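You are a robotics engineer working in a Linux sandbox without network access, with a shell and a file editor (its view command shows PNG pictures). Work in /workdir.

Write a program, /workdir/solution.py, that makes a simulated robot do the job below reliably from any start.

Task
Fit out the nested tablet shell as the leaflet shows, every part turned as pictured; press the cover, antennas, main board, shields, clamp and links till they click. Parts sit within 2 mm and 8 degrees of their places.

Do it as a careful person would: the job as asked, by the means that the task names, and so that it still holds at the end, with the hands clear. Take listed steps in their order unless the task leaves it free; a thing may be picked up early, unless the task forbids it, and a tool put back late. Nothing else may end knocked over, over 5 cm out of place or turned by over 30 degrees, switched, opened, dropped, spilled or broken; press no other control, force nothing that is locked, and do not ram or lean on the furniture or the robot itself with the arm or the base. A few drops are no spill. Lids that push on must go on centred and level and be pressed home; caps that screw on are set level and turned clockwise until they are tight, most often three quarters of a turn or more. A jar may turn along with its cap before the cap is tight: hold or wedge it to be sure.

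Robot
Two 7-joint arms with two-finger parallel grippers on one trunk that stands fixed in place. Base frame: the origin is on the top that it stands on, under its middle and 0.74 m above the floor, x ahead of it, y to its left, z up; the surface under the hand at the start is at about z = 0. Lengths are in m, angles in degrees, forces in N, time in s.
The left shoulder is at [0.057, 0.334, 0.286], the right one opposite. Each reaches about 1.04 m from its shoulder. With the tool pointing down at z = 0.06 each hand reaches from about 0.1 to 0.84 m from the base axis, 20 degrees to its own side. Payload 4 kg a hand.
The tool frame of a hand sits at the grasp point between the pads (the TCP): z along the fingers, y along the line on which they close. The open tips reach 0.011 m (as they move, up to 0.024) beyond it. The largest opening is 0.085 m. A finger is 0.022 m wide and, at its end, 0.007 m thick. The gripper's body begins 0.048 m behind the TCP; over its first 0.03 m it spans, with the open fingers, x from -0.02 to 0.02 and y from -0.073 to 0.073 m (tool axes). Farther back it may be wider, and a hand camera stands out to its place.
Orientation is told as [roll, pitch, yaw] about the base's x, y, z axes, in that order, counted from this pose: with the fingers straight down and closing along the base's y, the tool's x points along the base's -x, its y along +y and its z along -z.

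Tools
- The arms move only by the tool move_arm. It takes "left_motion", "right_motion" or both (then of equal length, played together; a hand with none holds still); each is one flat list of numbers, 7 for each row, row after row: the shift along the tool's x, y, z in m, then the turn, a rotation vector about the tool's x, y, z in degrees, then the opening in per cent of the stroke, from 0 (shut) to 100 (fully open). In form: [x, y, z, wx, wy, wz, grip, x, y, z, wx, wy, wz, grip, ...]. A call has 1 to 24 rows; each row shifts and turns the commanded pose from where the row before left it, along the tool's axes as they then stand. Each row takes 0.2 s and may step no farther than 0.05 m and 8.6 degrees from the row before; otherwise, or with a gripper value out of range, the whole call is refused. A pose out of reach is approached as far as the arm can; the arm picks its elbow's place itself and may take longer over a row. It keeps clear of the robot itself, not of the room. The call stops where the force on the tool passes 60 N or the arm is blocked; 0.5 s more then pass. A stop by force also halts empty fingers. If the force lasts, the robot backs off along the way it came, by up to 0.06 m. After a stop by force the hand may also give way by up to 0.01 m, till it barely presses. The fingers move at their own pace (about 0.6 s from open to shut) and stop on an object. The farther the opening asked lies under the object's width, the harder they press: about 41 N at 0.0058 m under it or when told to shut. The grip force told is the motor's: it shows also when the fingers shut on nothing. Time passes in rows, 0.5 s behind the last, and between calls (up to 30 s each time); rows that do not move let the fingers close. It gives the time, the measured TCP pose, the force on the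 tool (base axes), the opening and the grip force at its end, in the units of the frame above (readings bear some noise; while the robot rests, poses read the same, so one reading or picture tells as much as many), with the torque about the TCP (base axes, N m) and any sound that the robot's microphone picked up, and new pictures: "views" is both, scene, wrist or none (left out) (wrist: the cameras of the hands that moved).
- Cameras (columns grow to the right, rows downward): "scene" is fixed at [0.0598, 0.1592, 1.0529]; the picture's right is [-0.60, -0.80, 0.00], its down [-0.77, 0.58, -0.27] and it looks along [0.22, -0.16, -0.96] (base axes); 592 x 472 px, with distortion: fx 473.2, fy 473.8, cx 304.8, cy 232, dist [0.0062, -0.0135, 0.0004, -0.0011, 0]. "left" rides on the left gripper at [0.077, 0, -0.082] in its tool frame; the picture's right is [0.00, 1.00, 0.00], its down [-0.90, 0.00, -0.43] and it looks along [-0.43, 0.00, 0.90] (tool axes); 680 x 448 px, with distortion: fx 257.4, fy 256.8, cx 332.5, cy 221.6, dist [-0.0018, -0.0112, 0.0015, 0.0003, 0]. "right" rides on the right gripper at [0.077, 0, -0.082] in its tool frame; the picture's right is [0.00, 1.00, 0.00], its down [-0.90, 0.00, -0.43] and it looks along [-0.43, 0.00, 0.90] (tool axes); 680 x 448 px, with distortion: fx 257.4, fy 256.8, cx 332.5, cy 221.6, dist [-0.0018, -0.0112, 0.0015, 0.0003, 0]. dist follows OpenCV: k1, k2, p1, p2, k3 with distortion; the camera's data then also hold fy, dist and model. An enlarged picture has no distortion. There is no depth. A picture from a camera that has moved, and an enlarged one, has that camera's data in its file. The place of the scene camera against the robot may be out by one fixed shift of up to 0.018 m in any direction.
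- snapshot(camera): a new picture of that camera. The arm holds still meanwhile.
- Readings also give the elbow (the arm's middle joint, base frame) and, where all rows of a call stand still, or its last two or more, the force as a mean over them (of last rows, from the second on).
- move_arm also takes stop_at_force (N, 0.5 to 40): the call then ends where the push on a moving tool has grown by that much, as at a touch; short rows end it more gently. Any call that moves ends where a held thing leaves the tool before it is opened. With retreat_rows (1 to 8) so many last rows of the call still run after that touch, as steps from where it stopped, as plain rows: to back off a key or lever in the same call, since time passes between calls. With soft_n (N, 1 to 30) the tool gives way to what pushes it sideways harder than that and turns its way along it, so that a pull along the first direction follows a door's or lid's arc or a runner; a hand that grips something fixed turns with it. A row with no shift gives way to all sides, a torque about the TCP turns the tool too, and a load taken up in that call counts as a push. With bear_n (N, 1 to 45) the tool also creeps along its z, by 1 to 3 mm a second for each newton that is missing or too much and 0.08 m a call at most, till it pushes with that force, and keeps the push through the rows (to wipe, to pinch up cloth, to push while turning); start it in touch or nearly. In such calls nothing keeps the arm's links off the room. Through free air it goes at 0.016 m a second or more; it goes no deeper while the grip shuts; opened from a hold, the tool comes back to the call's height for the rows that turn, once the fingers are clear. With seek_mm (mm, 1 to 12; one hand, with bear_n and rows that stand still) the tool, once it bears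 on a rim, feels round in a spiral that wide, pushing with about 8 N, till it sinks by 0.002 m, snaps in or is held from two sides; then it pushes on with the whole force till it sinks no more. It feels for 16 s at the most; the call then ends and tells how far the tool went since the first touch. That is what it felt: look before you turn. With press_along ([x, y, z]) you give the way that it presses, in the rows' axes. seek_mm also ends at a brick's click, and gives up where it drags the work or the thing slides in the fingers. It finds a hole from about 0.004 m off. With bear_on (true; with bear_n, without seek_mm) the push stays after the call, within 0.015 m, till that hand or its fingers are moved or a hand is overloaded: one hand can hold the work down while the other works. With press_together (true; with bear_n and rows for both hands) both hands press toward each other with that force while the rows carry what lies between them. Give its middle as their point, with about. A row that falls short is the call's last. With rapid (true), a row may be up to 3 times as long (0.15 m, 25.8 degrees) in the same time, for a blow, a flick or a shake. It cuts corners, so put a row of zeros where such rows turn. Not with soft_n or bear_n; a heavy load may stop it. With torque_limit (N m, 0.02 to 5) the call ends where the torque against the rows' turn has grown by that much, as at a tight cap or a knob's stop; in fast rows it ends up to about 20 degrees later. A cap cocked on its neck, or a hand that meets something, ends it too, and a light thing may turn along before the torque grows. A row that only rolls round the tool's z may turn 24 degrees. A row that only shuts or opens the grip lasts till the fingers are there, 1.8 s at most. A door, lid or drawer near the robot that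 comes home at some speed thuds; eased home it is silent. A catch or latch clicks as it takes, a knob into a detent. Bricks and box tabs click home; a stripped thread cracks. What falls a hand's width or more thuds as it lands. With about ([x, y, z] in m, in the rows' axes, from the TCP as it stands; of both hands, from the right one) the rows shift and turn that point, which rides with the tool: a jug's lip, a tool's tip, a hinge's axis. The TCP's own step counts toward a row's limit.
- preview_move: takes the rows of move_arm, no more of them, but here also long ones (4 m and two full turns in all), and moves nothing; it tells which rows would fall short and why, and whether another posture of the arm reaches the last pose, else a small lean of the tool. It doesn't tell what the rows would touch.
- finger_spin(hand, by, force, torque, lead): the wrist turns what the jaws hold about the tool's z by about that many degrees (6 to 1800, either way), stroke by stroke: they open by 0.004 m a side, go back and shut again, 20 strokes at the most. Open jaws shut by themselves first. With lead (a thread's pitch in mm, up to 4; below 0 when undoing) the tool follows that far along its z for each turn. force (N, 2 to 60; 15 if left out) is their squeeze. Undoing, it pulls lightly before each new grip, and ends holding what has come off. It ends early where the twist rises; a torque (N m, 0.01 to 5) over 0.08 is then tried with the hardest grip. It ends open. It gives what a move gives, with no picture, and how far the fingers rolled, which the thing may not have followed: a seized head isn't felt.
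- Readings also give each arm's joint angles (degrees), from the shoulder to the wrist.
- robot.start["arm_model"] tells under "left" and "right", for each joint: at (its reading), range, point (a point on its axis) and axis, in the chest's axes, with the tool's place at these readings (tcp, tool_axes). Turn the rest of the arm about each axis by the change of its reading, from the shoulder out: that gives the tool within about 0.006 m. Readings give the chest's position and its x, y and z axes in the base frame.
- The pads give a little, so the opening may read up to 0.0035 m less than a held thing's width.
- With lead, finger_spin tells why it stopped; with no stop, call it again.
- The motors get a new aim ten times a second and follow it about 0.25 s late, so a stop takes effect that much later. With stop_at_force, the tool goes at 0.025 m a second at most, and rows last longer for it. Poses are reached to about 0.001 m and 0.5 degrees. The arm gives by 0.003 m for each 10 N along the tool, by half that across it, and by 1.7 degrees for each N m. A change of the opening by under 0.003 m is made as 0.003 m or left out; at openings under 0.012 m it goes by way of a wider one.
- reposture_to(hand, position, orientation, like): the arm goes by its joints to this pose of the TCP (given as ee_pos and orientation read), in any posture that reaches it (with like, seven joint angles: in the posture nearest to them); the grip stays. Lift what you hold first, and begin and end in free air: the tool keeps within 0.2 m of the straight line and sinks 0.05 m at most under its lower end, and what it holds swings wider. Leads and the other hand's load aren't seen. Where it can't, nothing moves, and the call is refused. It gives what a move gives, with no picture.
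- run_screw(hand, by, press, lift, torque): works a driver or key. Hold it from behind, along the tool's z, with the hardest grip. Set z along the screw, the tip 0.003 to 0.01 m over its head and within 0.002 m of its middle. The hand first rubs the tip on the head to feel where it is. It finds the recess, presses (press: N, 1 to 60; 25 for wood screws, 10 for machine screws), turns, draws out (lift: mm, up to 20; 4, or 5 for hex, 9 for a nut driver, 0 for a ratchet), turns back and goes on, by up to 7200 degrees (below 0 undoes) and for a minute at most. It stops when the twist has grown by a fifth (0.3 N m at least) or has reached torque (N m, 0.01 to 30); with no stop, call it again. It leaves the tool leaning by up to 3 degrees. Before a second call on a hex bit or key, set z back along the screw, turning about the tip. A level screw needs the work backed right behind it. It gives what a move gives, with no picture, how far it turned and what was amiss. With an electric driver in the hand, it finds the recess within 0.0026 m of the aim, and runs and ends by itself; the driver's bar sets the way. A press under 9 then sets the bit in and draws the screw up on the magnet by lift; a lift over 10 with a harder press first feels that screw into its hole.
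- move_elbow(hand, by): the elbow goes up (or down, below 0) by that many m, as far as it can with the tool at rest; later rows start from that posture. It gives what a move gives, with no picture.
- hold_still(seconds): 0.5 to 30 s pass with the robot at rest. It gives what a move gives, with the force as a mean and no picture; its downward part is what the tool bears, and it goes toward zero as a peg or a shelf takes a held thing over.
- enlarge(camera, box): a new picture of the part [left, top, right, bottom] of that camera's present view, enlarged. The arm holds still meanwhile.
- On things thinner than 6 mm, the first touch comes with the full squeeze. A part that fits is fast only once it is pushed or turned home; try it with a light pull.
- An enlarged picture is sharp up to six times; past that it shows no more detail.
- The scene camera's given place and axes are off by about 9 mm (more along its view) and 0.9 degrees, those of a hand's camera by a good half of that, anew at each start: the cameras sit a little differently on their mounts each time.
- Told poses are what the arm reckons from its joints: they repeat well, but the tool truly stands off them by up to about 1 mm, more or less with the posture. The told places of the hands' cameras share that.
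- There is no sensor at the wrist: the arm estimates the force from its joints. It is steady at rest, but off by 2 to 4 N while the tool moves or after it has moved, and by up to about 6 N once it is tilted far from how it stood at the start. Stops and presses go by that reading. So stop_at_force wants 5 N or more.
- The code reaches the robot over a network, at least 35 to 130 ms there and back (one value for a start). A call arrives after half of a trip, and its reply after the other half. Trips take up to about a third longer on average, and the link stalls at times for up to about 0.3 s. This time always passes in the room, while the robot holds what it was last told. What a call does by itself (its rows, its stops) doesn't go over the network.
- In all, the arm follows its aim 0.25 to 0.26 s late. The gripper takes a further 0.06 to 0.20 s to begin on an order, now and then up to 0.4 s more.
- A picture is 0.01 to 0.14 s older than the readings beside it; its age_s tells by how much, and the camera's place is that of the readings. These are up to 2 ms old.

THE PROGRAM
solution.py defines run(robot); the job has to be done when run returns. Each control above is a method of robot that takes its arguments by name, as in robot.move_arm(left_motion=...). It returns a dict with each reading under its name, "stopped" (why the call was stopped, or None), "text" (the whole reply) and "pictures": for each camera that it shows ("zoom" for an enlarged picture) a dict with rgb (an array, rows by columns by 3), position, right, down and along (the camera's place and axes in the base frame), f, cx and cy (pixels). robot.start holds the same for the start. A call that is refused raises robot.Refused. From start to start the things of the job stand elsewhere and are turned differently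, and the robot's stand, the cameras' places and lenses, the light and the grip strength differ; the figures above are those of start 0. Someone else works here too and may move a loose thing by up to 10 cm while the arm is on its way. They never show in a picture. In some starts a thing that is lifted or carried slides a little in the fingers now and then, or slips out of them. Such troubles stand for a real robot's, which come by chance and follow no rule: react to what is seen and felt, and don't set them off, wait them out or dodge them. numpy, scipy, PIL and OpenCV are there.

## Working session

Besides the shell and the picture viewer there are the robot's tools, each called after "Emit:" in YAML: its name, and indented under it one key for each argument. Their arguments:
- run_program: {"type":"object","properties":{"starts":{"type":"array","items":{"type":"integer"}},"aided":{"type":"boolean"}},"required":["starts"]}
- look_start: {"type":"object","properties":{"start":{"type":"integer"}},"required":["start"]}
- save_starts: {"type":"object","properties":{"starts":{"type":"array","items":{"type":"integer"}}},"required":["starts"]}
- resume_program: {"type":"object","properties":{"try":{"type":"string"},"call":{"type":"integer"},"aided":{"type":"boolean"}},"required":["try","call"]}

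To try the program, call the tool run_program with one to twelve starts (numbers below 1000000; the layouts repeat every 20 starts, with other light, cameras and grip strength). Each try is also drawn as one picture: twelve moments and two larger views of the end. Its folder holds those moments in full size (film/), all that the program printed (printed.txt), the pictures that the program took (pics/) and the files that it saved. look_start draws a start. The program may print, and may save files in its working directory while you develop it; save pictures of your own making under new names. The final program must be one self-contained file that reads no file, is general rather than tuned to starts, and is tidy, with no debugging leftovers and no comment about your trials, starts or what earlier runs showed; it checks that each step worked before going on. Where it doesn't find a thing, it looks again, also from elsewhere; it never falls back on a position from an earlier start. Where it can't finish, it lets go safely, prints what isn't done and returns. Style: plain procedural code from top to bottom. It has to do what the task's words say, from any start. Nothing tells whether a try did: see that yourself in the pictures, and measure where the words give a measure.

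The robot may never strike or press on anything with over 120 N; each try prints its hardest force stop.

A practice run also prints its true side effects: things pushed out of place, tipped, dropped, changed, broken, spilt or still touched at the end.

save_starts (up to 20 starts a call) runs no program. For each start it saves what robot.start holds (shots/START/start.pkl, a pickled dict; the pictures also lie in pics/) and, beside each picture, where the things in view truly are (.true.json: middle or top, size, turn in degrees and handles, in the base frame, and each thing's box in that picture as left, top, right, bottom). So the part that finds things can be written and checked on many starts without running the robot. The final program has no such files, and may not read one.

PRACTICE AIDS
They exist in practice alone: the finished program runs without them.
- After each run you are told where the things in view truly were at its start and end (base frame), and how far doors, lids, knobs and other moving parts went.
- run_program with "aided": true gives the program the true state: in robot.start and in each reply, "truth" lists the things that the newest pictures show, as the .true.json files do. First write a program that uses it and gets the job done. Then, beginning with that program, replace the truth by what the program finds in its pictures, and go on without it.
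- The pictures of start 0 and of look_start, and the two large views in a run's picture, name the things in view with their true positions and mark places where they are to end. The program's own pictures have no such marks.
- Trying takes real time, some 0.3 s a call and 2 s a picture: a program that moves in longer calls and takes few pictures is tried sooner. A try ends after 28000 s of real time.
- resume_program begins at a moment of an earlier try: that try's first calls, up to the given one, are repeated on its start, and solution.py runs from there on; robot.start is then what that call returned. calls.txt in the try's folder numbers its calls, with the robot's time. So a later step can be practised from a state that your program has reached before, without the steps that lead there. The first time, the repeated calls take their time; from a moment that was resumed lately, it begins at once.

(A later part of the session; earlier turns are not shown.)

```bash
cd /workdir && cat src/d_plan.py
```

```text
# ---------------------------------------------------------------- the leaflet's steps

# A part's place in the shell's frame, the height of the brackets round it, the hand's yaw
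# against it (0 closes the fingers across the shell) and, if it clicks, where along it to press.
Seat = namedtuple("Seat", "kind x y level brackets closing press yaw", defaults=[None, 0])

SEATS = [
    Seat(CHARGING_BOARD, 102.5, 0, 0, 2.5, 0),
    Seat(COVER, 108.5, 0, 2.0, 0, 0, press=-2),
    Seat(SPEAKER, 90, 53, 0, 2.5, 90),
    Seat(SPEAKER, 90, -53, 0, 2.5, 90),
    Seat(MOTOR, 48, -62, 0, 2.5, 90),
    Seat(JACK, 48, 63, 0, 2.5, 90),
    Seat(KEYS, -16, 63, 0, 2.5, 90),
    Seat(FRONT_CAMERA, -96, -59, 0, 2.5, 90),
    Seat(REAR_CAMERA, -96, 59, 0, 2.5, 90),
    Seat(ANTENNA, -62, 59, 0, 2.5, 90, press=0),
    Seat(ANTENNA, -62, -59, 0, 2.5, 90, press=0),
    Seat(MAIN_BOARD, -73, 0, 1.5, 4.0, 90, press=0),
    Seat(LARGE_SHIELD, -76, 24, 2.7, 0, 0, press=0),
    Seat(SMALL_SHIELD, -76, -22, 2.7, 0, 0, press=0),
    Seat(CLAMP, -37, 0, 0.3, 2.5, 0, press=0),
    Seat(CELL, 19, 31, 0, 2.5, 0),
    Seat(CELL, 19, -31, 0, 2.5, 0),
    Seat(LINK, -38, 33, 3.0, 0, 0, press=-5),
    Seat(LINK, -38, -33, 3.0, 0, 0, press=-5),
]


def frame_of(seat):
    return level_frame(seat.x, seat.y, seat.level, seat.yaw)


# ---------------------------------------------------------------- planning, in the shell's frame

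# How a part is held: the hand's yaw against it and its lean, the fingertips' middle in the part's
# frame, the part's width there, and how far above its goal the fingers have to let it go.
Grip = namedtuple("Grip", "yaw lean tips width drop")
# One carry of a part by one hand.
Carry = namedtuple("Carry", "cost hand kind start goal grip")

TABLE_LEVEL, MAT_LEVEL, STAND_LEVEL = -FLOOR, 5 - FLOOR, 13 - FLOOR
PLATE_LEVEL, STOP_LEVEL, RIM_LEVEL = -2.0, 5.0, 8.0
BENCH_HALF, MAT_HALF, NEST_HALF, INNER_HALF = np.array([(600, 300), (121, 117), (133, 88), (115.4, 70.4)])
RELIEF_PITCH = 0.5
FINGER_WIDTH, FINGER_THICKNESS, PLAY = 22.0, 7.0, 6.0
SHUT_TIPS = plan_grid(FINGER_WIDTH / 2 + 1, FINGER_THICKNESS + 1, 1.0)
SAFE_BITE, DEEP_BITE = 3.4, 4.0
LEANS = (0, -10, 10, -15, 15, -20, 20, -25, 25, -30, -35)
TURNING_LEAN = 66.0
RESTING_COST = 4.0
BAYS = [seat for seat in SEATS if seat.kind is CELL]


def shell_relief(fitted):
    """A map of how high the nest with its stops, the shell and the parts already in it stand over the shell's floor."""
    points = plan_grid(*NEST_HALF, RELIEF_PITCH)
    spread = np.abs(points[..., :2])
    outside, at_stops = (spread - INNER_HALF).max(-1), (spread.min(-1) < 13) | np.all(spread > [91, 46], -1)
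    relief = np.select([outside <= 0, outside < 3.5, at_stops & (outside < 12)], [0.0, RIM_LEVEL, STOP_LEVEL], PLATE_LEVEL)
    for boss in BOSSES:
        relief[np.linalg.norm(points[..., :2] - boss[:2], axis=-1) < 3] = boss[2]
    for seat in SEATS:
        local = points - [seat.x, seat.y, 0]
        beyond = np.abs(local[..., :2]) - np.array(seat.kind.size[:2]) / 2
        arm = 5.2 if min(seat.kind.size[:2]) >= 20 else 3.0
        brackets = (beyond.min(-1) > -arm) & (np.abs(beyond.max(-1) - 1.1) < 0.8)
        relief = np.maximum(relief, seat.brackets * brackets)
        if seat in fitted:
            near = beyond.max(-1) < 0.1
            tops = np.array([mark.top for mark in seat.kind.marks] + [0])[topmost_marks(seat.kind, local[near] * 0.99)]
            relief[near] = np.maximum(relief[near], seat.level + tops)
    return relief


def relief_cells(points):
    return np.rint((np.clip(points[..., :2], -BENCH_HALF, BENCH_HALF) + BENCH_HALF) / RELIEF_PITCH).astype(np.int32)


def bench_relief(job, current):
    """The shell's map with the bench round it: the mats, the stands, and on them the parts whose turn has not come."""
    relief = np.pad(shell_relief(job.fitted), np.outer((BENCH_HALF - NEST_HALF)[::-1] / RELIEF_PITCH, [1, 1]).astype(int),
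                    constant_values=TABLE_LEVEL)
    for mat in job.mats:
        cv2.fillConvexPoly(relief, relief_cells(outward(mat, corners(*MAT_HALF + 1))), MAT_LEVEL)
    for seat, stand in job.stands.items():
        length, width, height = seat.kind.size
        if seat in job.fitted or seat is current:
            length, width, height = length - 5, width - 5, 0
        cv2.fillConvexPoly(relief, relief_cells(outward(stand, corners(length / 2, width / 2))), STAND_LEVEL + height)
    return relief


def depth_in_ground(relief, frame, points):
    """How deep points of a frame lie in what is below them."""
    places = outward(frame, points)
    cells = relief_cells(places)
    return relief[cells[..., 1], cells[..., 0]] - places[..., 2]


def best_grip(kind, start, goal, yaw, lean, relief):
    """Slides the fingers along the part to where they get the deepest hold that fits at both ends; with its cost."""
    body, axes = kind.handle or kind.marks[0], turn("z", yaw)
    length, width = abs([2 * body.half_x, 2 * body.half_y, 0] @ axes[:, 0]), abs(kind.size @ axes[:, 1])
    middle = axes[:, 0] * ([body.x, body.y, 0] @ axes[:, 0])
    needed = min(SAFE_BITE, body.top + 1.2)
    side = np.linspace(-0.5, 0.5, 41) * (2 if body.round else length - 1)
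    shifts = np.arange(-round(length / 2 + 8), round(length / 2 + 8) + 0.1, 0.5)
    half = FINGER_WIDTH / 2 + 0.8
    rim = [(x, 0) for x in np.linspace(-half, half, 25)] + [(x, z) for x in (-half, half) for z in range(1, 12)]
    across = width / 2 + np.linspace(0.8, FINGER_THICKNESS + PLAY / 2 + 0.5, 11)
    fingers = np.array([(x, y, z) for x, z in rim for y in (*across, *-across)]) @ turn("y", lean).T
    points = middle + (fingers + np.outer(shifts, [1, 0, 0])[:, None]) @ axes.T
    at_start, at_goal = (depth_in_ground(relief, end, points).max(1) + 0.3 for end in (start, goal))
    along, sine, cosine = side - shifts[:, None], np.sin(np.radians(lean)), np.cos(np.radians(lean))
    outside = (np.abs(along) * cosine - FINGER_WIDTH / 2 + 1) / max(abs(sine), 0.01)
    underside = np.maximum(-along * sine / cosine, np.where(along * sine < 0, 100.0 * (outside > 0), outside))
    lowest = np.percentile(underside, min(100 * 5 / np.ptp(side), 50), axis=1)
    height = np.maximum(np.clip(at_goal, body.top - lowest - DEEP_BITE, body.top - lowest - needed), at_start)
    bite, drop = body.top - lowest - height, np.maximum(at_goal - height, 0)
    depths = np.clip(body.top - underside - height[:, None], 1e-6, 3)
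    off_centre = np.abs(depths @ side / depths.sum(1))
    costs = (0.4 * (DEEP_BITE - bite) + 3 * np.maximum(needed - bite, 0) + 0.5 * drop + off_centre / 12
             + np.abs(shifts) / 100 + 100 * (bite < 0.5) + 100 * (drop > 4.8))
    best = costs.argmin()
    tips = middle + axes[:, 0] * shifts[best] + UP * height[best]
    return costs[best], Grip(yaw, lean, tips, width, drop[best])


def gripping(hand, frame, grip):
    """The pose of the hand that holds a part at this frame of the base."""
    tips = compose(frame, tool_frame(Pose(grip.tips, grip.yaw, grip.lean)))
    return pose_of(tips._replace(origin=outward(tips, [0, 0, -tip_reach(hand, grip.width)])))


def strain(hand, frame, grip):
    """How awkward it is for a hand to hold a part at this frame; without end if it cannot."""
    pose = gripping(hand, compose(hand.shell, frame), grip)
    if not (within_reach(hand, pose) and abs(pose.roll) < 30 and min(LEANS) - 1 < pose.lean < max(LEANS) + 10):
        return np.inf
    return max(np.linalg.norm(wrist_from_shoulder(hand, pose)) - 620, 0) / 60 + abs(pose.roll) / 10


def carries(hands, kind, frame, goal, closings, relief):
    """The ways in which one hand can carry a part to a goal, cheapest first."""
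    found = []
    starts = [compose(frame, level_frame(0, 0, 0, spin)) for spin in range(0, 360, kind.period or 30)]
    for hand in hands:
        for yaw in [closing + flip for closing in closings for flip in (0, 180)]:
            kept = 0
            for lean in LEANS:
                rough = Grip(yaw, lean, np.zeros(3), 20.0, 0.0)
                if kept >= 3 or strain(hand, goal, rough) == np.inf:
                    continue
                ends = [unwound(hand, gripping(hand, compose(hand.shell, end), rough)).yaw for end in (*starts, goal)]
                swings = np.abs(np.array(ends[:-1]) - ends[-1]) / (30 if kind.ribbon else 200)
                swings += np.abs(np.array(ends[:-1]) - hand.pose.yaw) / 1000 + 0.4 * hand.parked
                efforts = swings + [strain(hand, start, rough) for start in starts]
                kept += efforts.min() < np.inf
                for number in np.argsort(efforts)[:1 if lean else 4]:
                    if efforts[number] < np.inf:
                        cost, grip = best_grip(kind, starts[number], goal, yaw, lean, relief)
                        cost += strain(hand, starts[number], grip) + strain(hand, goal, grip) + swings[number]
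                        cost += abs(lean) / 8 + 2 * bool(lean and kind.skirt) + 2 * any(kind.slant)
                        found.append(Carry(cost, hand, kind, starts[number], goal, grip))
    return sorted((carry for carry in found if carry.cost < 50), key=lambda carry: carry.cost)


def resting_places(job, seat, frame, relief):
    """Where a part can be put down, to take it anew: its own stand, and where a battery bay bears all its quarters."""
    kind = seat.kind
    if seat in job.stands and np.linalg.norm(job.stands[seat].origin - frame.origin) > 5:
        yield job.stands[seat]
    outline = plan_grid(kind.size[0] / 2 - 0.5, kind.size[1] / 2 - 0.5, 0.5)
    for bay in () if kind.ribbon else BAYS:
        for yaw in range(0, kind.period or 1, 45):
            ground = depth_in_ground(relief, level_frame(bay.x, bay.y, 0, yaw), outline)
            borne = outline[(ground > ground.max() - 0.1) & np.all(np.abs(outline[..., :2]) > 2, -1)]
            if len(np.unique(borne[:, :2] > 0, axis=0)) == 4:
                yield level_frame(bay.x, bay.y, ground.max(), yaw)


def bad_omen(carry, failed):
    """The added cost of a carry for being like one in which the fingers did not get hold of the part."""
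    between = abs(wrap(yaw_of(carry.start) + carry.grip.yaw - yaw_of(failed.start) - failed.grip.yaw))
    same = between < 20 and carry.hand is failed.hand and carry.grip.lean == failed.grip.lean
    return 2.5 * (abs(wrap(between, 180)) < 20) + 2.0 * same


def slanted(kind, frame, closing, share):
    """A tilted part as fingers meet it that close with only a share of its slope: the block round it, and that block's frame."""
    spin = turn("z", closing)[:, 0] * (1 - share) * pose_of(compose(frame, tool_frame(Pose(ORIGIN.origin, closing)))).roll
    box = np.vstack([corners(kind.size[0] / 2, kind.size[1] / 2, z) for z in (0, kind.marks[0].top)]) @ small_turn(spin).T
    low, high = box.min(0), box.max(0)
    slant = (*-(low + high)[:2] / 2, -low[2], *spin)
    return (kind._replace(size=(*(high - low)[:2], kind.size[2]), period=360, slant=slant),
            compose(frame, relative(nudged(ORIGIN, slant), ORIGIN)))


def routes(job, seat, kind, frame, closings):
    """First carries that bring a part toward its seat: straight there, or by way of a resting place."""
    hands, relief = job.hands, job.relief
    options = carries(hands, kind, frame, frame_of(seat), {seat.closing} & {*closings}, relief)
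    if len(options) < 2 or options[0].cost > RESTING_COST or job.failed:
        for place in resting_places(job, seat, frame, relief):
            onward = carries(hands, seat.kind, place, frame_of(seat), [seat.closing], relief)
            if onward:
                options += [carry._replace(cost=carry.cost + onward[0].cost + RESTING_COST)
                            for carry in carries(hands, kind, frame, place, closings, relief)]
    return options


def plan(job, seat, frame):
    """The ways to set out with a part, best first. One that leans on something may be held slanted, as it lies."""
    closings = [0, 90] if max(seat.kind.size) < 40 else [seat.closing]
    options = routes(job, seat, seat.kind, frame, closings)
    if tilt_of(frame) > 5 and (job.failed or all(carry.cost > RESTING_COST for carry in options)):
        for closing, share in product(closings, (0, 0.5)):
            options += routes(job, seat, *slanted(seat.kind, frame, closing, share), [closing])
    return sorted(options, key=lambda carry: carry.cost + sum(bad_omen(carry, failed) for failed in job.failed))


def on_table(kind, frame):
    return lowest_level(frame, kind.size) < TABLE_LEVEL + 2


def spot_on_top(kind, frame, relief):
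    """A level frame on a part, near its middle, at which shut fingertips touch it and nothing beside it."""
    options = []
    for offset, yaw in product(plan_grid(6, 6, 2.0).reshape(-1, 3), yaw_of(frame) + np.array([0, 90, 45, 135])):
        spot = level_frame(*outward(frame, offset + UP * kind.size[2]), yaw)
        options.append((np.linalg.norm(offset) + 10 * max(depth_in_ground(relief, spot, SHUT_TIPS).max() + 1, 0), spot))
    return min(options, key=lambda option: option[0])[1]


def spot_behind(kind, frame, goal, relief):
    """The level frame on the ground from which shut fingertips push a part to a goal, if they have room there."""
    x, y, _ = goal.origin - frame.origin
    way = level_frame(*frame.origin, np.degrees(np.arctan2(y, x)))
    top = inward(way, outward(frame, plan_grid(kind.size[0] / 2, kind.size[1] / 2, 1.0) + UP * kind.marks[0].top))
    back, _, height = min(top[np.abs(top[..., 1]) < FINGER_THICKNESS + 1], key=lambda point: point[0])
    spot = nudged(way, [back - FINGER_WIDTH / 2 - 2.5, 0, 0, 0, 0, 0])
    ground = depth_in_ground(relief, spot, SHUT_TIPS).max()
    return nudged(spot, [0, 0, ground, 0, 0, 0]) if ground < height - 0.5 else None


def roomier_place(job, seat, frame):
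    """Where a part can be slid to, over level ground, so that the fingers get room round it; not a way that it has resisted."""
    kind, relief = seat.kind, job.relief
    start = at_level(levelled(frame), lowest_level(frame, kind.size))
    foot, surround = (plan_grid(kind.size[0] / 2 + margin, kind.size[1] / 2 + margin, 1.0) for margin in (0, 12))
    options = []
    for direction in range(0, 360, 15):
        in_way = np.sum(depth_in_ground(relief, start, foot) > 1.2)
        for distance in np.arange(2, 25 + max(kind.size), max(2, max(kind.size) / 15)):
            place = nudged(start, [*turn("z", direction)[:, 0] * distance, 0, 0, 0])
            before, in_way = in_way, np.sum(depth_in_ground(relief, place, foot) > 1.2)
            cost = np.minimum(np.abs(depth_in_ground(relief, place, surround)), 4).mean() + distance / 300
            cost += min(best_grip(kind, place, frame_of(seat), seat.closing, 0, relief)[0] / 8, 2)
            cost += 2 * sum(np.linalg.norm(place.origin - goal.origin) < 0.7 * distance for goal in job.slides)
            cost += 4 * (on_table(kind, frame) and not spot_behind(kind, frame, place, relief))
            options.append((cost + 9 * (in_way > before) + 3 * (distance < 7), place))
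            if in_way > before:
                break
    return min(options, key=lambda option: option[0])[1]


def turning_grip(shape):
    """The steeply leaning grip that stands a part on its side. Only the fingers' low corners hold the part,
    so far toward one edge that the other edge will come down to the ground with the fingers' other corners."""
    half, tip_edge = shape.size[0] / 2, turn("y", TURNING_LEAN)[:, 0] * FINGER_WIDTH
    corner = np.array([0.8 if shape.marks[0].round else min(half - 1.8, tip_edge[0] - half + 0.5), 0, 0.3])
    return Grip(0, TURNING_LEAN, corner - tip_edge / 2, shape.size[1], 0.0)


def stood_up(frame, grip):
    """Where a part from this frame is once the hand has leaned over by a quarter turn, with its fingers on the ground."""
    axes = frame.axes @ turn("y", -90)
    tips = frame.origin + UP * np.cos(np.radians(TURNING_LEAN)) * FINGER_WIDTH / 2
    return Frame(tips - axes @ grip.tips, axes)


def turnings(hands, shape, place):
    """The hands that can stand up a part which lies at this frame of the shell; each with its frame and the poses on the way."""
    grip = turning_grip(shape)
    for hand, spin in product(hands, (0, 180)):
        start = compose(hand.shell, nudged(place, [0, 0, 0, 0, 0, spin]))
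        flat, upright = (gripping(hand, frame, grip) for frame in (start, stood_up(start, grip)))
        poses = [raised(flat, 45), flat, raised(flat, 20), raised(upright, 20), upright]
        if all(within_reach(hand, pose) for pose in poses):
            yield hand, start, poses


def turning_seat(job, shape):
    """Where a tumbled part is turned over: in the near battery bay, askew toward an arm that can lean there."""
    bay = BAYS[1]
    seats = [Seat(shape, bay.x, bay.y, CELL.size[2] * (bay in job.fitted), 0, 90, yaw=yaw) for yaw in (-38, 38)]
    return max(seats, key=lambda seat: any(turnings(job.hands, shape, frame_of(seat))))
```

```bash
cd /workdir && cat src/e_look.py src/f_handle.py
```

```text
# ---------------------------------------------------------------- looking for a part

LEAFLET_FOOT = 190.0
MAT_SQUARES = [(side * x, y) for side in (-1, 1) for x, y in ((225, -110), (400, -110), (400, 70), (225, 70))]
BENCH_SQUARES = np.array([(x, y) for x in range(-400, 401, 200) for y in (-110, 80)])
# The levels at which a loose part may lie, and the colour round it there.
GROUNDS = ((STAND_LEVEL, MAT), (MAT_LEVEL, MAT), (TABLE_LEVEL, TABLE), (3.0, SHELL_GREY))


def overlook(hands, x, y, half, yaw):
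    """A sharp picture, from as straight above as a hand gets, of a square of the bench; x, y and yaw are the shell's."""
    choices = [(hand, viewpoints(hand, outward(hand.shell, [x, y, 0]), yaw_of(hand.shell) + yaw, 1.9 * half, ahead=12))
               for hand in hands]
    choices = [(min(cost for cost, _ in options) + hand.parked, hand, options) for hand, options in choices if options]
    for _, hand, options in sorted(choices, key=lambda choice: choice[0]):
        try:
            take_turn(hand, hands)
            go_to_look(hand, options)
        except OutOfSight:
            continue
        square = [x, y, 0] + corners(half + 35, half + 35)
        return [(hand, close_view(hand, outward(hand.shell, square)), outward(hand.shell, [x, y, 0]), half)]
    return []


def survey(hands, squares, half, yaw):
    return [picture for x, y in squares for picture in overlook(hands, x, y, half, yaw)]


def candidates(kind, pictures, grounds):
    """The likeliest frames of a part in these pictures, in the shell's frame, with their scores."""
    spots = [(score, frame, hand, view) for hand, view, middle, half in pictures for level, colour in grounds
             for score, frame in spot_parts(view, kind, middle + UP * (level - kind.skirt), half + 20, colour, 3)
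             if score > 0.2 and inward(hand.shell, frame.origin)[1] < LEAFLET_FOOT]
    found = []
    for score, frame, hand, view in sorted(spots, key=lambda spot: -spot[0])[:12 * len(grounds)]:
        for guess in either_way(kind, frame):
            frame, support = fit_part(view, kind, guess, 2.0, 7.0)
            flaws = colour_miss(view, kind, frame) + vagueness([view], kind, frame)
            found.append((1.5 * score + 0.7 * support - 2 * flaws, relative(hand.shell, frame)))
    return found


def overlap(kind, frame, other_kind, other_frame):
    """Whether, seen from above, the middle of one of two parts lies in the other."""
    return any(np.all(np.abs(inward(levelled(outer), inner.origin)[:2]) < np.array(size[:2]) / 2 + 3)
               for size, outer, inner in ((kind.size, frame, other_frame), (other_kind.size, other_frame, frame)))


def find_mat(pictures, side):
    """The frame of the light blue mat on one side of the shell; of each spot the dullest picture counts, for the glare."""
    grid = plan_grid(330, 330, 2.0) + [side * 330, -20, MAT_LEVEL]
    layers = [sample(view, outward(hand.shell, grid)) for hand, view, _, _ in pictures]
    blue = np.min([np.where(inside, colours[..., 2], np.inf) for colours, inside in layers], axis=0)
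    return spot_rectangle(np.where(blue < np.inf, blue, TABLE[2]), grid, MAT_HALF, {0: 1.0, 12: 0.0}, 1.0)[1]


def find_stands(job):
    """Looks over both mats and notes where the part for each seat lies; big parts come first, as small ones show in them."""
    pictures = survey(job.hands, MAT_SQUARES, 100, 0)
    job.mats = [find_mat(pictures, side) for side in (-1, 1)]
    found = [(score + kind.size[0] * kind.size[1] / 4000, kind, frame) for kind in dict.fromkeys(seat.kind for seat in SEATS)
             for score, frame in candidates(kind, pictures, GROUNDS[:1]) if score > 0.2]
    for _, kind, frame in sorted(found, key=lambda candidate: -candidate[0]):
        seats = [seat for seat in SEATS if seat.kind is kind and seat not in job.stands]
        if seats and not any(overlap(kind, frame, seat.kind, stand) for seat, stand in job.stands.items()):
            job.stands[seats[0]] = frame


def depths_under(kind, place, relief):
    """How deep the points of a part's foot would lie in what is known to be at this frame of the shell."""
    return depth_in_ground(relief, place, plan_grid(kind.size[0] / 2 - 1, kind.size[1] / 2 - 1, 1.0))


def search(job, seat, last):
    """Where a part may be, in any posture: close to where it was last, farther round that, and then anywhere on the bench.
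    A match counts less where something else is known to lie, and for each look that was taken there in vain."""
    rounds = [(BENCH_SQUARES, 100, 270), (BENCH_SQUARES + [60, -60], 100, 90), (BENCH_SQUARES - [60, -60], 100, 180)]
    if last is not None:
        rounds[:0] = [([last[:2]], 60, 0), (last[:2] + corners(70, 70)[:, :2], 70, 90)]
    twins, tried = [frame_of(other) for other in job.fitted if other.kind is seat.kind], []

    def near(frame, others):
        return sum(np.linalg.norm((frame.origin - other.origin)[:2]) < min(seat.kind.size[:2]) * 0.7 for other in others)

    for squares, half, yaw in rounds:
        pictures, found = survey(job.hands, squares, half, yaw), []
        for number, shape in enumerate(postures(seat.kind)):
            for score, frame in candidates(shape, pictures, GROUNDS[min(number, 1):]):
                taken = np.median(depths_under(shape, frame, job.relief)) > min(3.5, 1 - frame.origin[2])
                found.append((score - 0.2 * number - 0.5 * taken - 0.3 * near(frame, tried), frame))
        earlier = len(tried)
        for score, frame in sorted(found, key=lambda candidate: -candidate[0]):
            if score > 0.35 and len(tried) - earlier <= min(len(squares), 3) and not near(frame, twins + tried[earlier:]):
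                tried.append(frame)
                yield frame


# ---------------------------------------------------------------- measuring a part

def view_of(hand, kind, frame, margin):
    outline = corners(kind.size[0] / 2 + margin, kind.size[1] / 2 + margin, kind.size[2])
    return close_view(hand, outward(frame, outline))


def triangulate(views, kind, frames):
    """Slides a part's frame in each of two pictures along its line of sight, to where the two come nearest."""
    tops = np.array([outward(frame, UP * kind.size[2]) for frame in frames])
    sights = tops - [view.camera.origin for view in views]
    shares = np.linalg.lstsq(sights.T * [1, -1], tops[1] - tops[0], rcond=None)[0]
    return [frame._replace(origin=frame.origin + share * sight) for frame, share, sight in zip(frames, shares, sights)]


def fit_in_both(views, kind, guesses, shift, angle, tilt=4.0):
    """How well two pictures bear out the part, and its frame in space."""
    frames = triangulate(views, kind, [fit_part(view, kind, guess, shift, angle)[0] for view, guess in zip(views, guesses)])
    frame = frames[0]._replace(origin=(frames[0].origin + frames[1].origin) / 2)
    offsets = [np.clip(frame.origin - seen.origin, -0.8, 0.8) for seen in frames]
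    views = [SimpleNamespace(**{**vars(view), "camera": view.camera._replace(origin=view.camera.origin + offset)})
             for view, offset in zip(views, offsets)]
    for _ in range(2):
        frame, support = settle_on_edges(views, kind, frame, (2, 2, 2, tilt, tilt, 3))
    return support - 2 * max(min(colour_miss(view, kind, frame) for view in views) - 0.25, 0), frame


def fits_from(views, kind, frame, shift, angle):
    """A fit from this frame on, and further ones as long as it is promising and still tilts over."""
    for _ in range(5):
        before, (support, frame) = frame, fit_in_both(views, kind, [frame, frame], shift, angle)
        yield support, frame
        if support < 0.42 or tilt_of(relative(before, frame)) < 1:
            break
        shift, angle = 2.0, 3.0


def fits_near(views, kind, guess):
    """Fits of a part: first as it is thought to lie, then anywhere near there at any height, turn and tilt."""
    yield from fits_from(views, kind, guess, 5.0, 9.0)
    spots = [max((spot_parts(view, kind, guess.origin, 16, colour, 1)[0] for colour in (MAT, TABLE, SHELL_GREY)),
                 key=lambda spot: spot[0])[1] for view in views]
    top = np.mean([outward(frame, UP * kind.size[2]) for frame in triangulate(views, kind, spots)], axis=0)
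    for tilt, count in ((0, 1), (12, 6), (26, 10), (40, 12)):
        for flat, direction in product(either_way(kind, spots[0]), np.arange(count) * 360 / count):
            axes = small_turn(turn("z", direction) @ [tilt, 0, 0]) @ flat.axes
            yield from fits_from(views, kind, Frame(top - axes @ UP * kind.size[2], axes), 2.0, 6.0 + tilt / 5)


def on_stand(kind, place):
    return (abs(place.origin[2] + kind.skirt - STAND_LEVEL) < 1.8 and tilt_of(place) < 5
            and np.any(np.abs(place.origin[:2]) > NEST_HALF))


def implausibility(kind, place, relief):
    """What speaks against a part at this frame of the shell: it would be sunk into something, or hang in the air."""
    depths = depths_under(kind, place, relief)
    return 0.15 * max(np.percentile(depths, 80) - kind.skirt - 1.5, 0) + 0.04 * max(-depths.max() - 3, 0)


def recognise(views, kind, guess, shell, relief):
    """The first of a part's postures that two pictures bear out near the guess, and its frame there."""
    for shape in postures(kind):
        best = (0.67, None, None)
        for support, frame in fits_near(views, shape, guess):
            score, place = support - 2 * vagueness(views, shape, frame), relative(shell, frame)
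            if shape is not kind:
                score -= implausibility(shape, place, relief) + on_stand(shape, place)
            elif support < 0.85 and not on_stand(kind, place):
                score -= implausibility(kind, place, relief)
            best = max(best, (score, support, frame), key=lambda fit: fit[0])
            if best[0] > 0.85:
                break
        if best[1]:
            return shape, come_to_rest(views, shape, *best[1:])
    raise Missing(f"the {kind.name} is not there")


def come_to_rest(views, kind, support, frame):
    """The frame without the tilt and height that are only the pictures' error."""
    flat = level_frame(*(outward(frame, UP * kind.size[2]) - UP * kind.size[2]), yaw_of(frame))
    flat_support, flat = fit_in_both(views, kind, [flat, flat], 2.0, 4.0, tilt=0.0)
    if flat_support < support - 0.12 or tilt_of(frame) > 12:
        return frame
    levels = FLOOR + np.array([STAND_LEVEL - kind.skirt, MAT_LEVEL, TABLE_LEVEL])
    level = levels[np.abs(levels - flat.origin[2]).argmin()]
    return at_level(levelled(flat), level if abs(level - flat.origin[2]) < 1.8 else flat.origin[2])


def look_twice(hand, kind, guess, yaw):
    """Close pictures of a part from two sides."""
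    options = viewpoints(hand, guess.origin, yaw, CLEAR_HEIGHT + max(kind.size) / 2)
    go_to_look(hand, options)
    first = view_of(hand, kind, guess, 16)

    def parallax(pose):
        sights = guess.origin - [first.camera.origin, outward(tool_frame(pose), hand.mount.origin)]
        return np.linalg.norm(np.subtract(*(sights / sights[:, 2:])))

    go_to_look(hand, [(cost + abs(unwound(hand, pose).yaw - hand.pose.yaw) / 30 + 60 * max(0.38 - parallax(pose), 0), pose)
                      for cost, pose in options if parallax(pose) > 0.2])
    return [first, view_of(hand, kind, guess, 16)]


def examine(hand, kind, guess, yaw, relief):
    """A part's posture and its frame in the base."""
    return recognise(look_twice(hand, kind, guess, yaw), kind, guess, hand.shell, relief)


def confirm(hand, kind, frame):
    """Looks at the part once more from between the open fingers."""
    seen, support = fit_part(view_of(hand, kind, frame, 8), kind, frame, 2.5, 2.0)
    if support < 0.4:
        raise Missing(f"the {kind.name} is no longer there")
    return seen._replace(origin=(seen.origin + frame.origin) / 2)


def sight_shell(hand):
    """The shell's frame as the camera finds it from here, which takes out the arm's error in this posture."""
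    view = close_view(hand, outward(hand.shell, corners(125, 78)))
    numbers, rays = find_bosses(view, hand.shell, 3.0)

    def misses(change):
        found = boss_misses(view.camera, nudged(hand.shell, change), numbers, rays).ravel() / 0.06
        return np.concatenate([found, change / [1, 1, 0.4, 0.08, 0.08, 0.2]])

    if len(numbers) < 2:
        return hand.shell
    return nudged(hand.shell, least_squares(misses, np.zeros(6), loss="soft_l1", f_scale=2.0).x)

# ---------------------------------------------------------------- taking, setting down and pressing

CARRY_LEVEL, RIBBON_CARRY_LEVEL = 34.0, 95.0
HARDEST_PRESS = 53.0


def holds(hand, grip):
    return hand.squeeze > 5 and grip.width - 3.6 < hand.gap < grip.width + 1.5


def carrying(hand, kind, frame, grip):
    """The pose that holds a part over this frame, just high enough to clear everything on the bench."""
    level = RIBBON_CARRY_LEVEL if kind.ribbon else CARRY_LEVEL
    return gripping(hand, at_level(frame, level + frame.origin[2] - lowest_level(frame, kind.size)), grip)


def poised(hand, frame, grip, distance):
    return gripping(hand, nudged(frame, [0, 0, distance, 0, 0, 0]), grip)


def held_frame(hand, grip):
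    return compose(hand.tool, relative(tool_frame(gripping(hand, ORIGIN, grip)), ORIGIN))


def take(hand, kind, frame, grip):
    """Grips a part and lifts it; gives the grip as it came out."""
    hand.opening = grip.width + PLAY
    travel(hand, poised(hand, frame, grip, 12), CLEAR_HEIGHT)
    frame = confirm(hand, kind, frame)
    go(hand, poised(hand, frame, grip, 7), step=4, across=0.6, upward=0.8)
    move(hand, poised(hand, frame, grip, -0.2), step=2)
    miss = (hand.tool.origin - gripping(hand, frame, grip).position) @ frame.axes @ turn("z", grip.yaw)
    if miss[2] > 2.2:
        raise Trouble(f"the fingers do not get down beside the {kind.name}")
    grip = grip._replace(tips=grip.tips + turn("z", grip.yaw) @ (miss * [1, 0, 1]))
    set_opening(hand, grip.width - 5)
    if not holds(hand, grip):
        raise Trouble(f"the fingers did not close on the {kind.name}")
    go(hand, carrying(hand, kind, frame, grip), step=6)
    if tilt_of(frame) > 1:
        go(hand, carrying(hand, kind, levelled(frame), grip), step=6)
    return grip


def check_hold(hand, kind, grip):
    """The grip as the camera sees it. The fingers keep a part centred and square, but it may slide along them;
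    one that seems to have come toward the camera may as well have sunk, which does no harm."""
    view = view_of(hand, kind, held_frame(hand, grip), 6)
    along = turn("z", grip.yaw)[:, 0]
    shifts = np.arange(-5, 5.1, 0.25)
    supports = [edge_support(view, kind, held_frame(hand, grip._replace(tips=grip.tips + along * shift))) for shift in shifts]
    best = np.argmax(supports - 0.1 * (np.abs(shifts) > 0.8))
    if not holds(hand, grip) or supports[best] < 0.25:
        raise Trouble(f"the {kind.name} has slipped in the fingers")
    return grip._replace(tips=grip.tips + along * (shifts[best] if shifts[best] < -1.6 else min(shifts[best] / 2, 0.5)))


def set_down(hand, kind, goal, grip):
    """Carries the held part to a frame of the shell, lowers it till it or the fingers touch, and lets go."""
    frame = compose(hand.shell, goal)
    go(hand, carrying(hand, kind, frame, grip), step=18)
    go(hand, gripping(hand, at_level(frame, FLOOR + 12), grip), step=6)
    grip = check_hold(hand, kind, grip)
    frame = at_level(levelled(compose(sight_shell(hand), goal)), frame.origin[2] + grip.drop)
    pose = gripping(hand, frame, grip)
    for height in (3.5, 5.5, 5.5):
        go(hand, raised(pose, height), step=3, across=0.3, upward=0.8)
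        move(hand, raised(pose, -1.5), step=1.2)
        miss = hand.tool.origin - pose.position
        if miss[2] < 0.7 or np.abs(miss[:2]).max() < 0.55:
            break
    move(hand, at_height(pose, hand.tool.origin[2]))
    set_opening(hand, grip.width + PLAY)
    go(hand, raised(pose, 22), step=6)


def let_go(hand):
    """Lowers whatever the fingers still hold onto what lies below, opens them and rises."""
    if hand.squeeze > 5 and hand.gap > 2:
        move(hand, at_height(hand.pose, tip_reach(hand, hand.gap)), step=3, stop_at_force=6)
        set_opening(hand, min(hand.gap + PLAY, STROKE))
    move(hand, at_height(hand.pose, max(hand.pose.position[2], CLEAR_HEIGHT)), step=8)


def bear_down(hand, touch, depths):
    """Pushes straight down, ever harder, till something clicks; gives how far over this pose the fingers stop."""
    at_rest, slack = hand.force, np.zeros(3)
    for depth in depths:
        reply = move(hand, touch._replace(position=touch.position - UP * depth + slack), step=1.5)
        if hand.clicked or reply["stopped"] or np.linalg.norm(hand.force) > HARDEST_PRESS:
            break
        slack += (hand.force - at_rest) * [0.2, 0.2, 0]
    proud = hand.tool.origin[2] - touch.position[2]
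    move(hand, raised(touch, 1), step=4)
    move(hand, raised(touch, 22), step=5)
    return proud


def touches(hands, point, yaw):
    """The hands and poses that put shut fingertips on a point of the shell's frame, along this yaw; easiest first.
    A leaning hand touches with the low edge of its tips, so it may as well stand crosswise."""
    options = []
    for hand, lean, turned in product(hands, (0, -12, -20, -28), (0, 90, 180, 270)):
        tip = [FINGER_WIDTH / 2 * -np.sign(lean), 0, tip_reach(hand, 0)]
        pose = Pose(outward(hand.shell, point), yaw_of(hand.shell) + yaw + turned, lean)
        pose = pose._replace(position=outward(tool_frame(pose), np.negative(tip)))
        if within_reach(hand, pose) and (turned % 180 == 0 or lean <= -20):
            swing = abs(unwound(hand, pose).yaw - hand.pose.yaw)
            options.append((hand.parked - lean / 6 + across_body(hand, pose) / 10 + swing / 400, hand, pose))
    return [option[1:] for option in sorted(options, key=lambda option: option[0])]


def hover(hands, point, yaw):
    """Brings shut fingertips just over a point of the shell's frame; gives the hand and the pose at which they touch it."""
    for hand, touch in touches(hands, point, yaw):
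        take_turn(hand, hands)
        if can_follow(hand, [raised(touch, 20), touch]):
            hand.opening = 0.0
            travel(hand, raised(touch, 12), CLEAR_HEIGHT)
            go(hand, raised(touch, 4), step=4, across=0.7, upward=0.5)
            return hand, touch
    raise Trouble("no hand gets there")


def press(hands, seat):
    """Presses on a part with shut fingers, till it clicks if it is to; tells whether it went home."""
    length, width, height = seat.kind.size
    spot = [seat.x + (seat.press or 0), np.clip(seat.y, -61, 61), seat.level + height]
    hand, touch = hover(hands, spot, 0 if length >= width else 90)
    if seat.press is None:
        return bear_down(hand, touch, [2.5]) < 1.0
    return bear_down(hand, touch, [4, 7, 10, 13, *range(16, 36, 2)]) < 0.4 or any(each.clicked for each in hands)


def drag(hands, kind, frame, goal, relief):
    """Slides a part from one frame of the shell to another with the shut fingertips: under a light push on its top
    or, on the table, which holds it faster than they do, from behind."""
    behind = on_table(kind, frame) and spot_behind(kind, frame, goal, relief)
    spot = behind or spot_on_top(kind, frame, relief)
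    hand, touch = hover(hands, spot.origin, yaw_of(spot))
    for depth in range(2, 10):
        move(hand, raised(touch, -depth), step=2)
        if hand.tool.origin[2] > hand.pose.position[2] + 1.4:
            break
    middle, angle = outward(hand.shell, frame.origin), turn_from(kind, frame, goal)
    shift = (outward(hand.shell, goal.origin) - middle) * [1, 1, 0]
    if behind:
        move(hand, at_height(hand.pose, hand.tool.origin[2] - 0.2))
        shift *= 1 + 3 / np.linalg.norm(shift)
    end = middle + turn("z", angle) @ (hand.pose.position - middle) + shift
    move(hand, hand.pose._replace(position=end, yaw=hand.pose.yaw + angle), step=2, stop_at_force=12)
    move(hand, raised(hand.pose, 24), step=5)


def stand_up(hands, shape, place):
    """Stands a part that lies upside down on its side; gives a level frame under it, with x the way its top faces."""
    for hand, start, poses in turnings(hands, shape, place):
        take_turn(hand, hands)
        if can_follow(hand, poses):
            grip = take(hand, shape, start, turning_grip(shape))
            goal = stood_up(start, grip)
            pose = gripping(hand, goal, grip)
            go(hand, raised(pose, 20), step=6)
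            move(hand, pose, step=2)
            set_opening(hand, grip.width + PLAY)
            go(hand, raised(pose, 25), step=6)
            middle = outward(goal, UP * shape.size[2] / 2)
            return relative(hand.shell, level_frame(*middle[:2], start.origin[2], yaw_of(start)))
    raise Trouble(f"no hand can turn the {shape.name} over")


def turn_over(hands, shape, place):
    """Stands a tumbled part on its side, unless it stands so, and tips it over with shut fingertips that rise as they push."""
    if shape.size[0] > shape.size[2]:
        place = stand_up(hands, shape, place)
    thickness, height = sorted(shape.size[::2])
    hand, touch = hover(hands, outward(place, [thickness / 2 + 5 + FINGER_WIDTH / 2, 0, height - 6.7]), yaw_of(place))
    move(hand, touch, step=2)
    move(hand, touch._replace(position=touch.position + compose(hand.shell, place).axes @ [-16, 0, 9.6]), step=2)
    move(hand, raised(hand.pose, 24), step=5)
    return place
```

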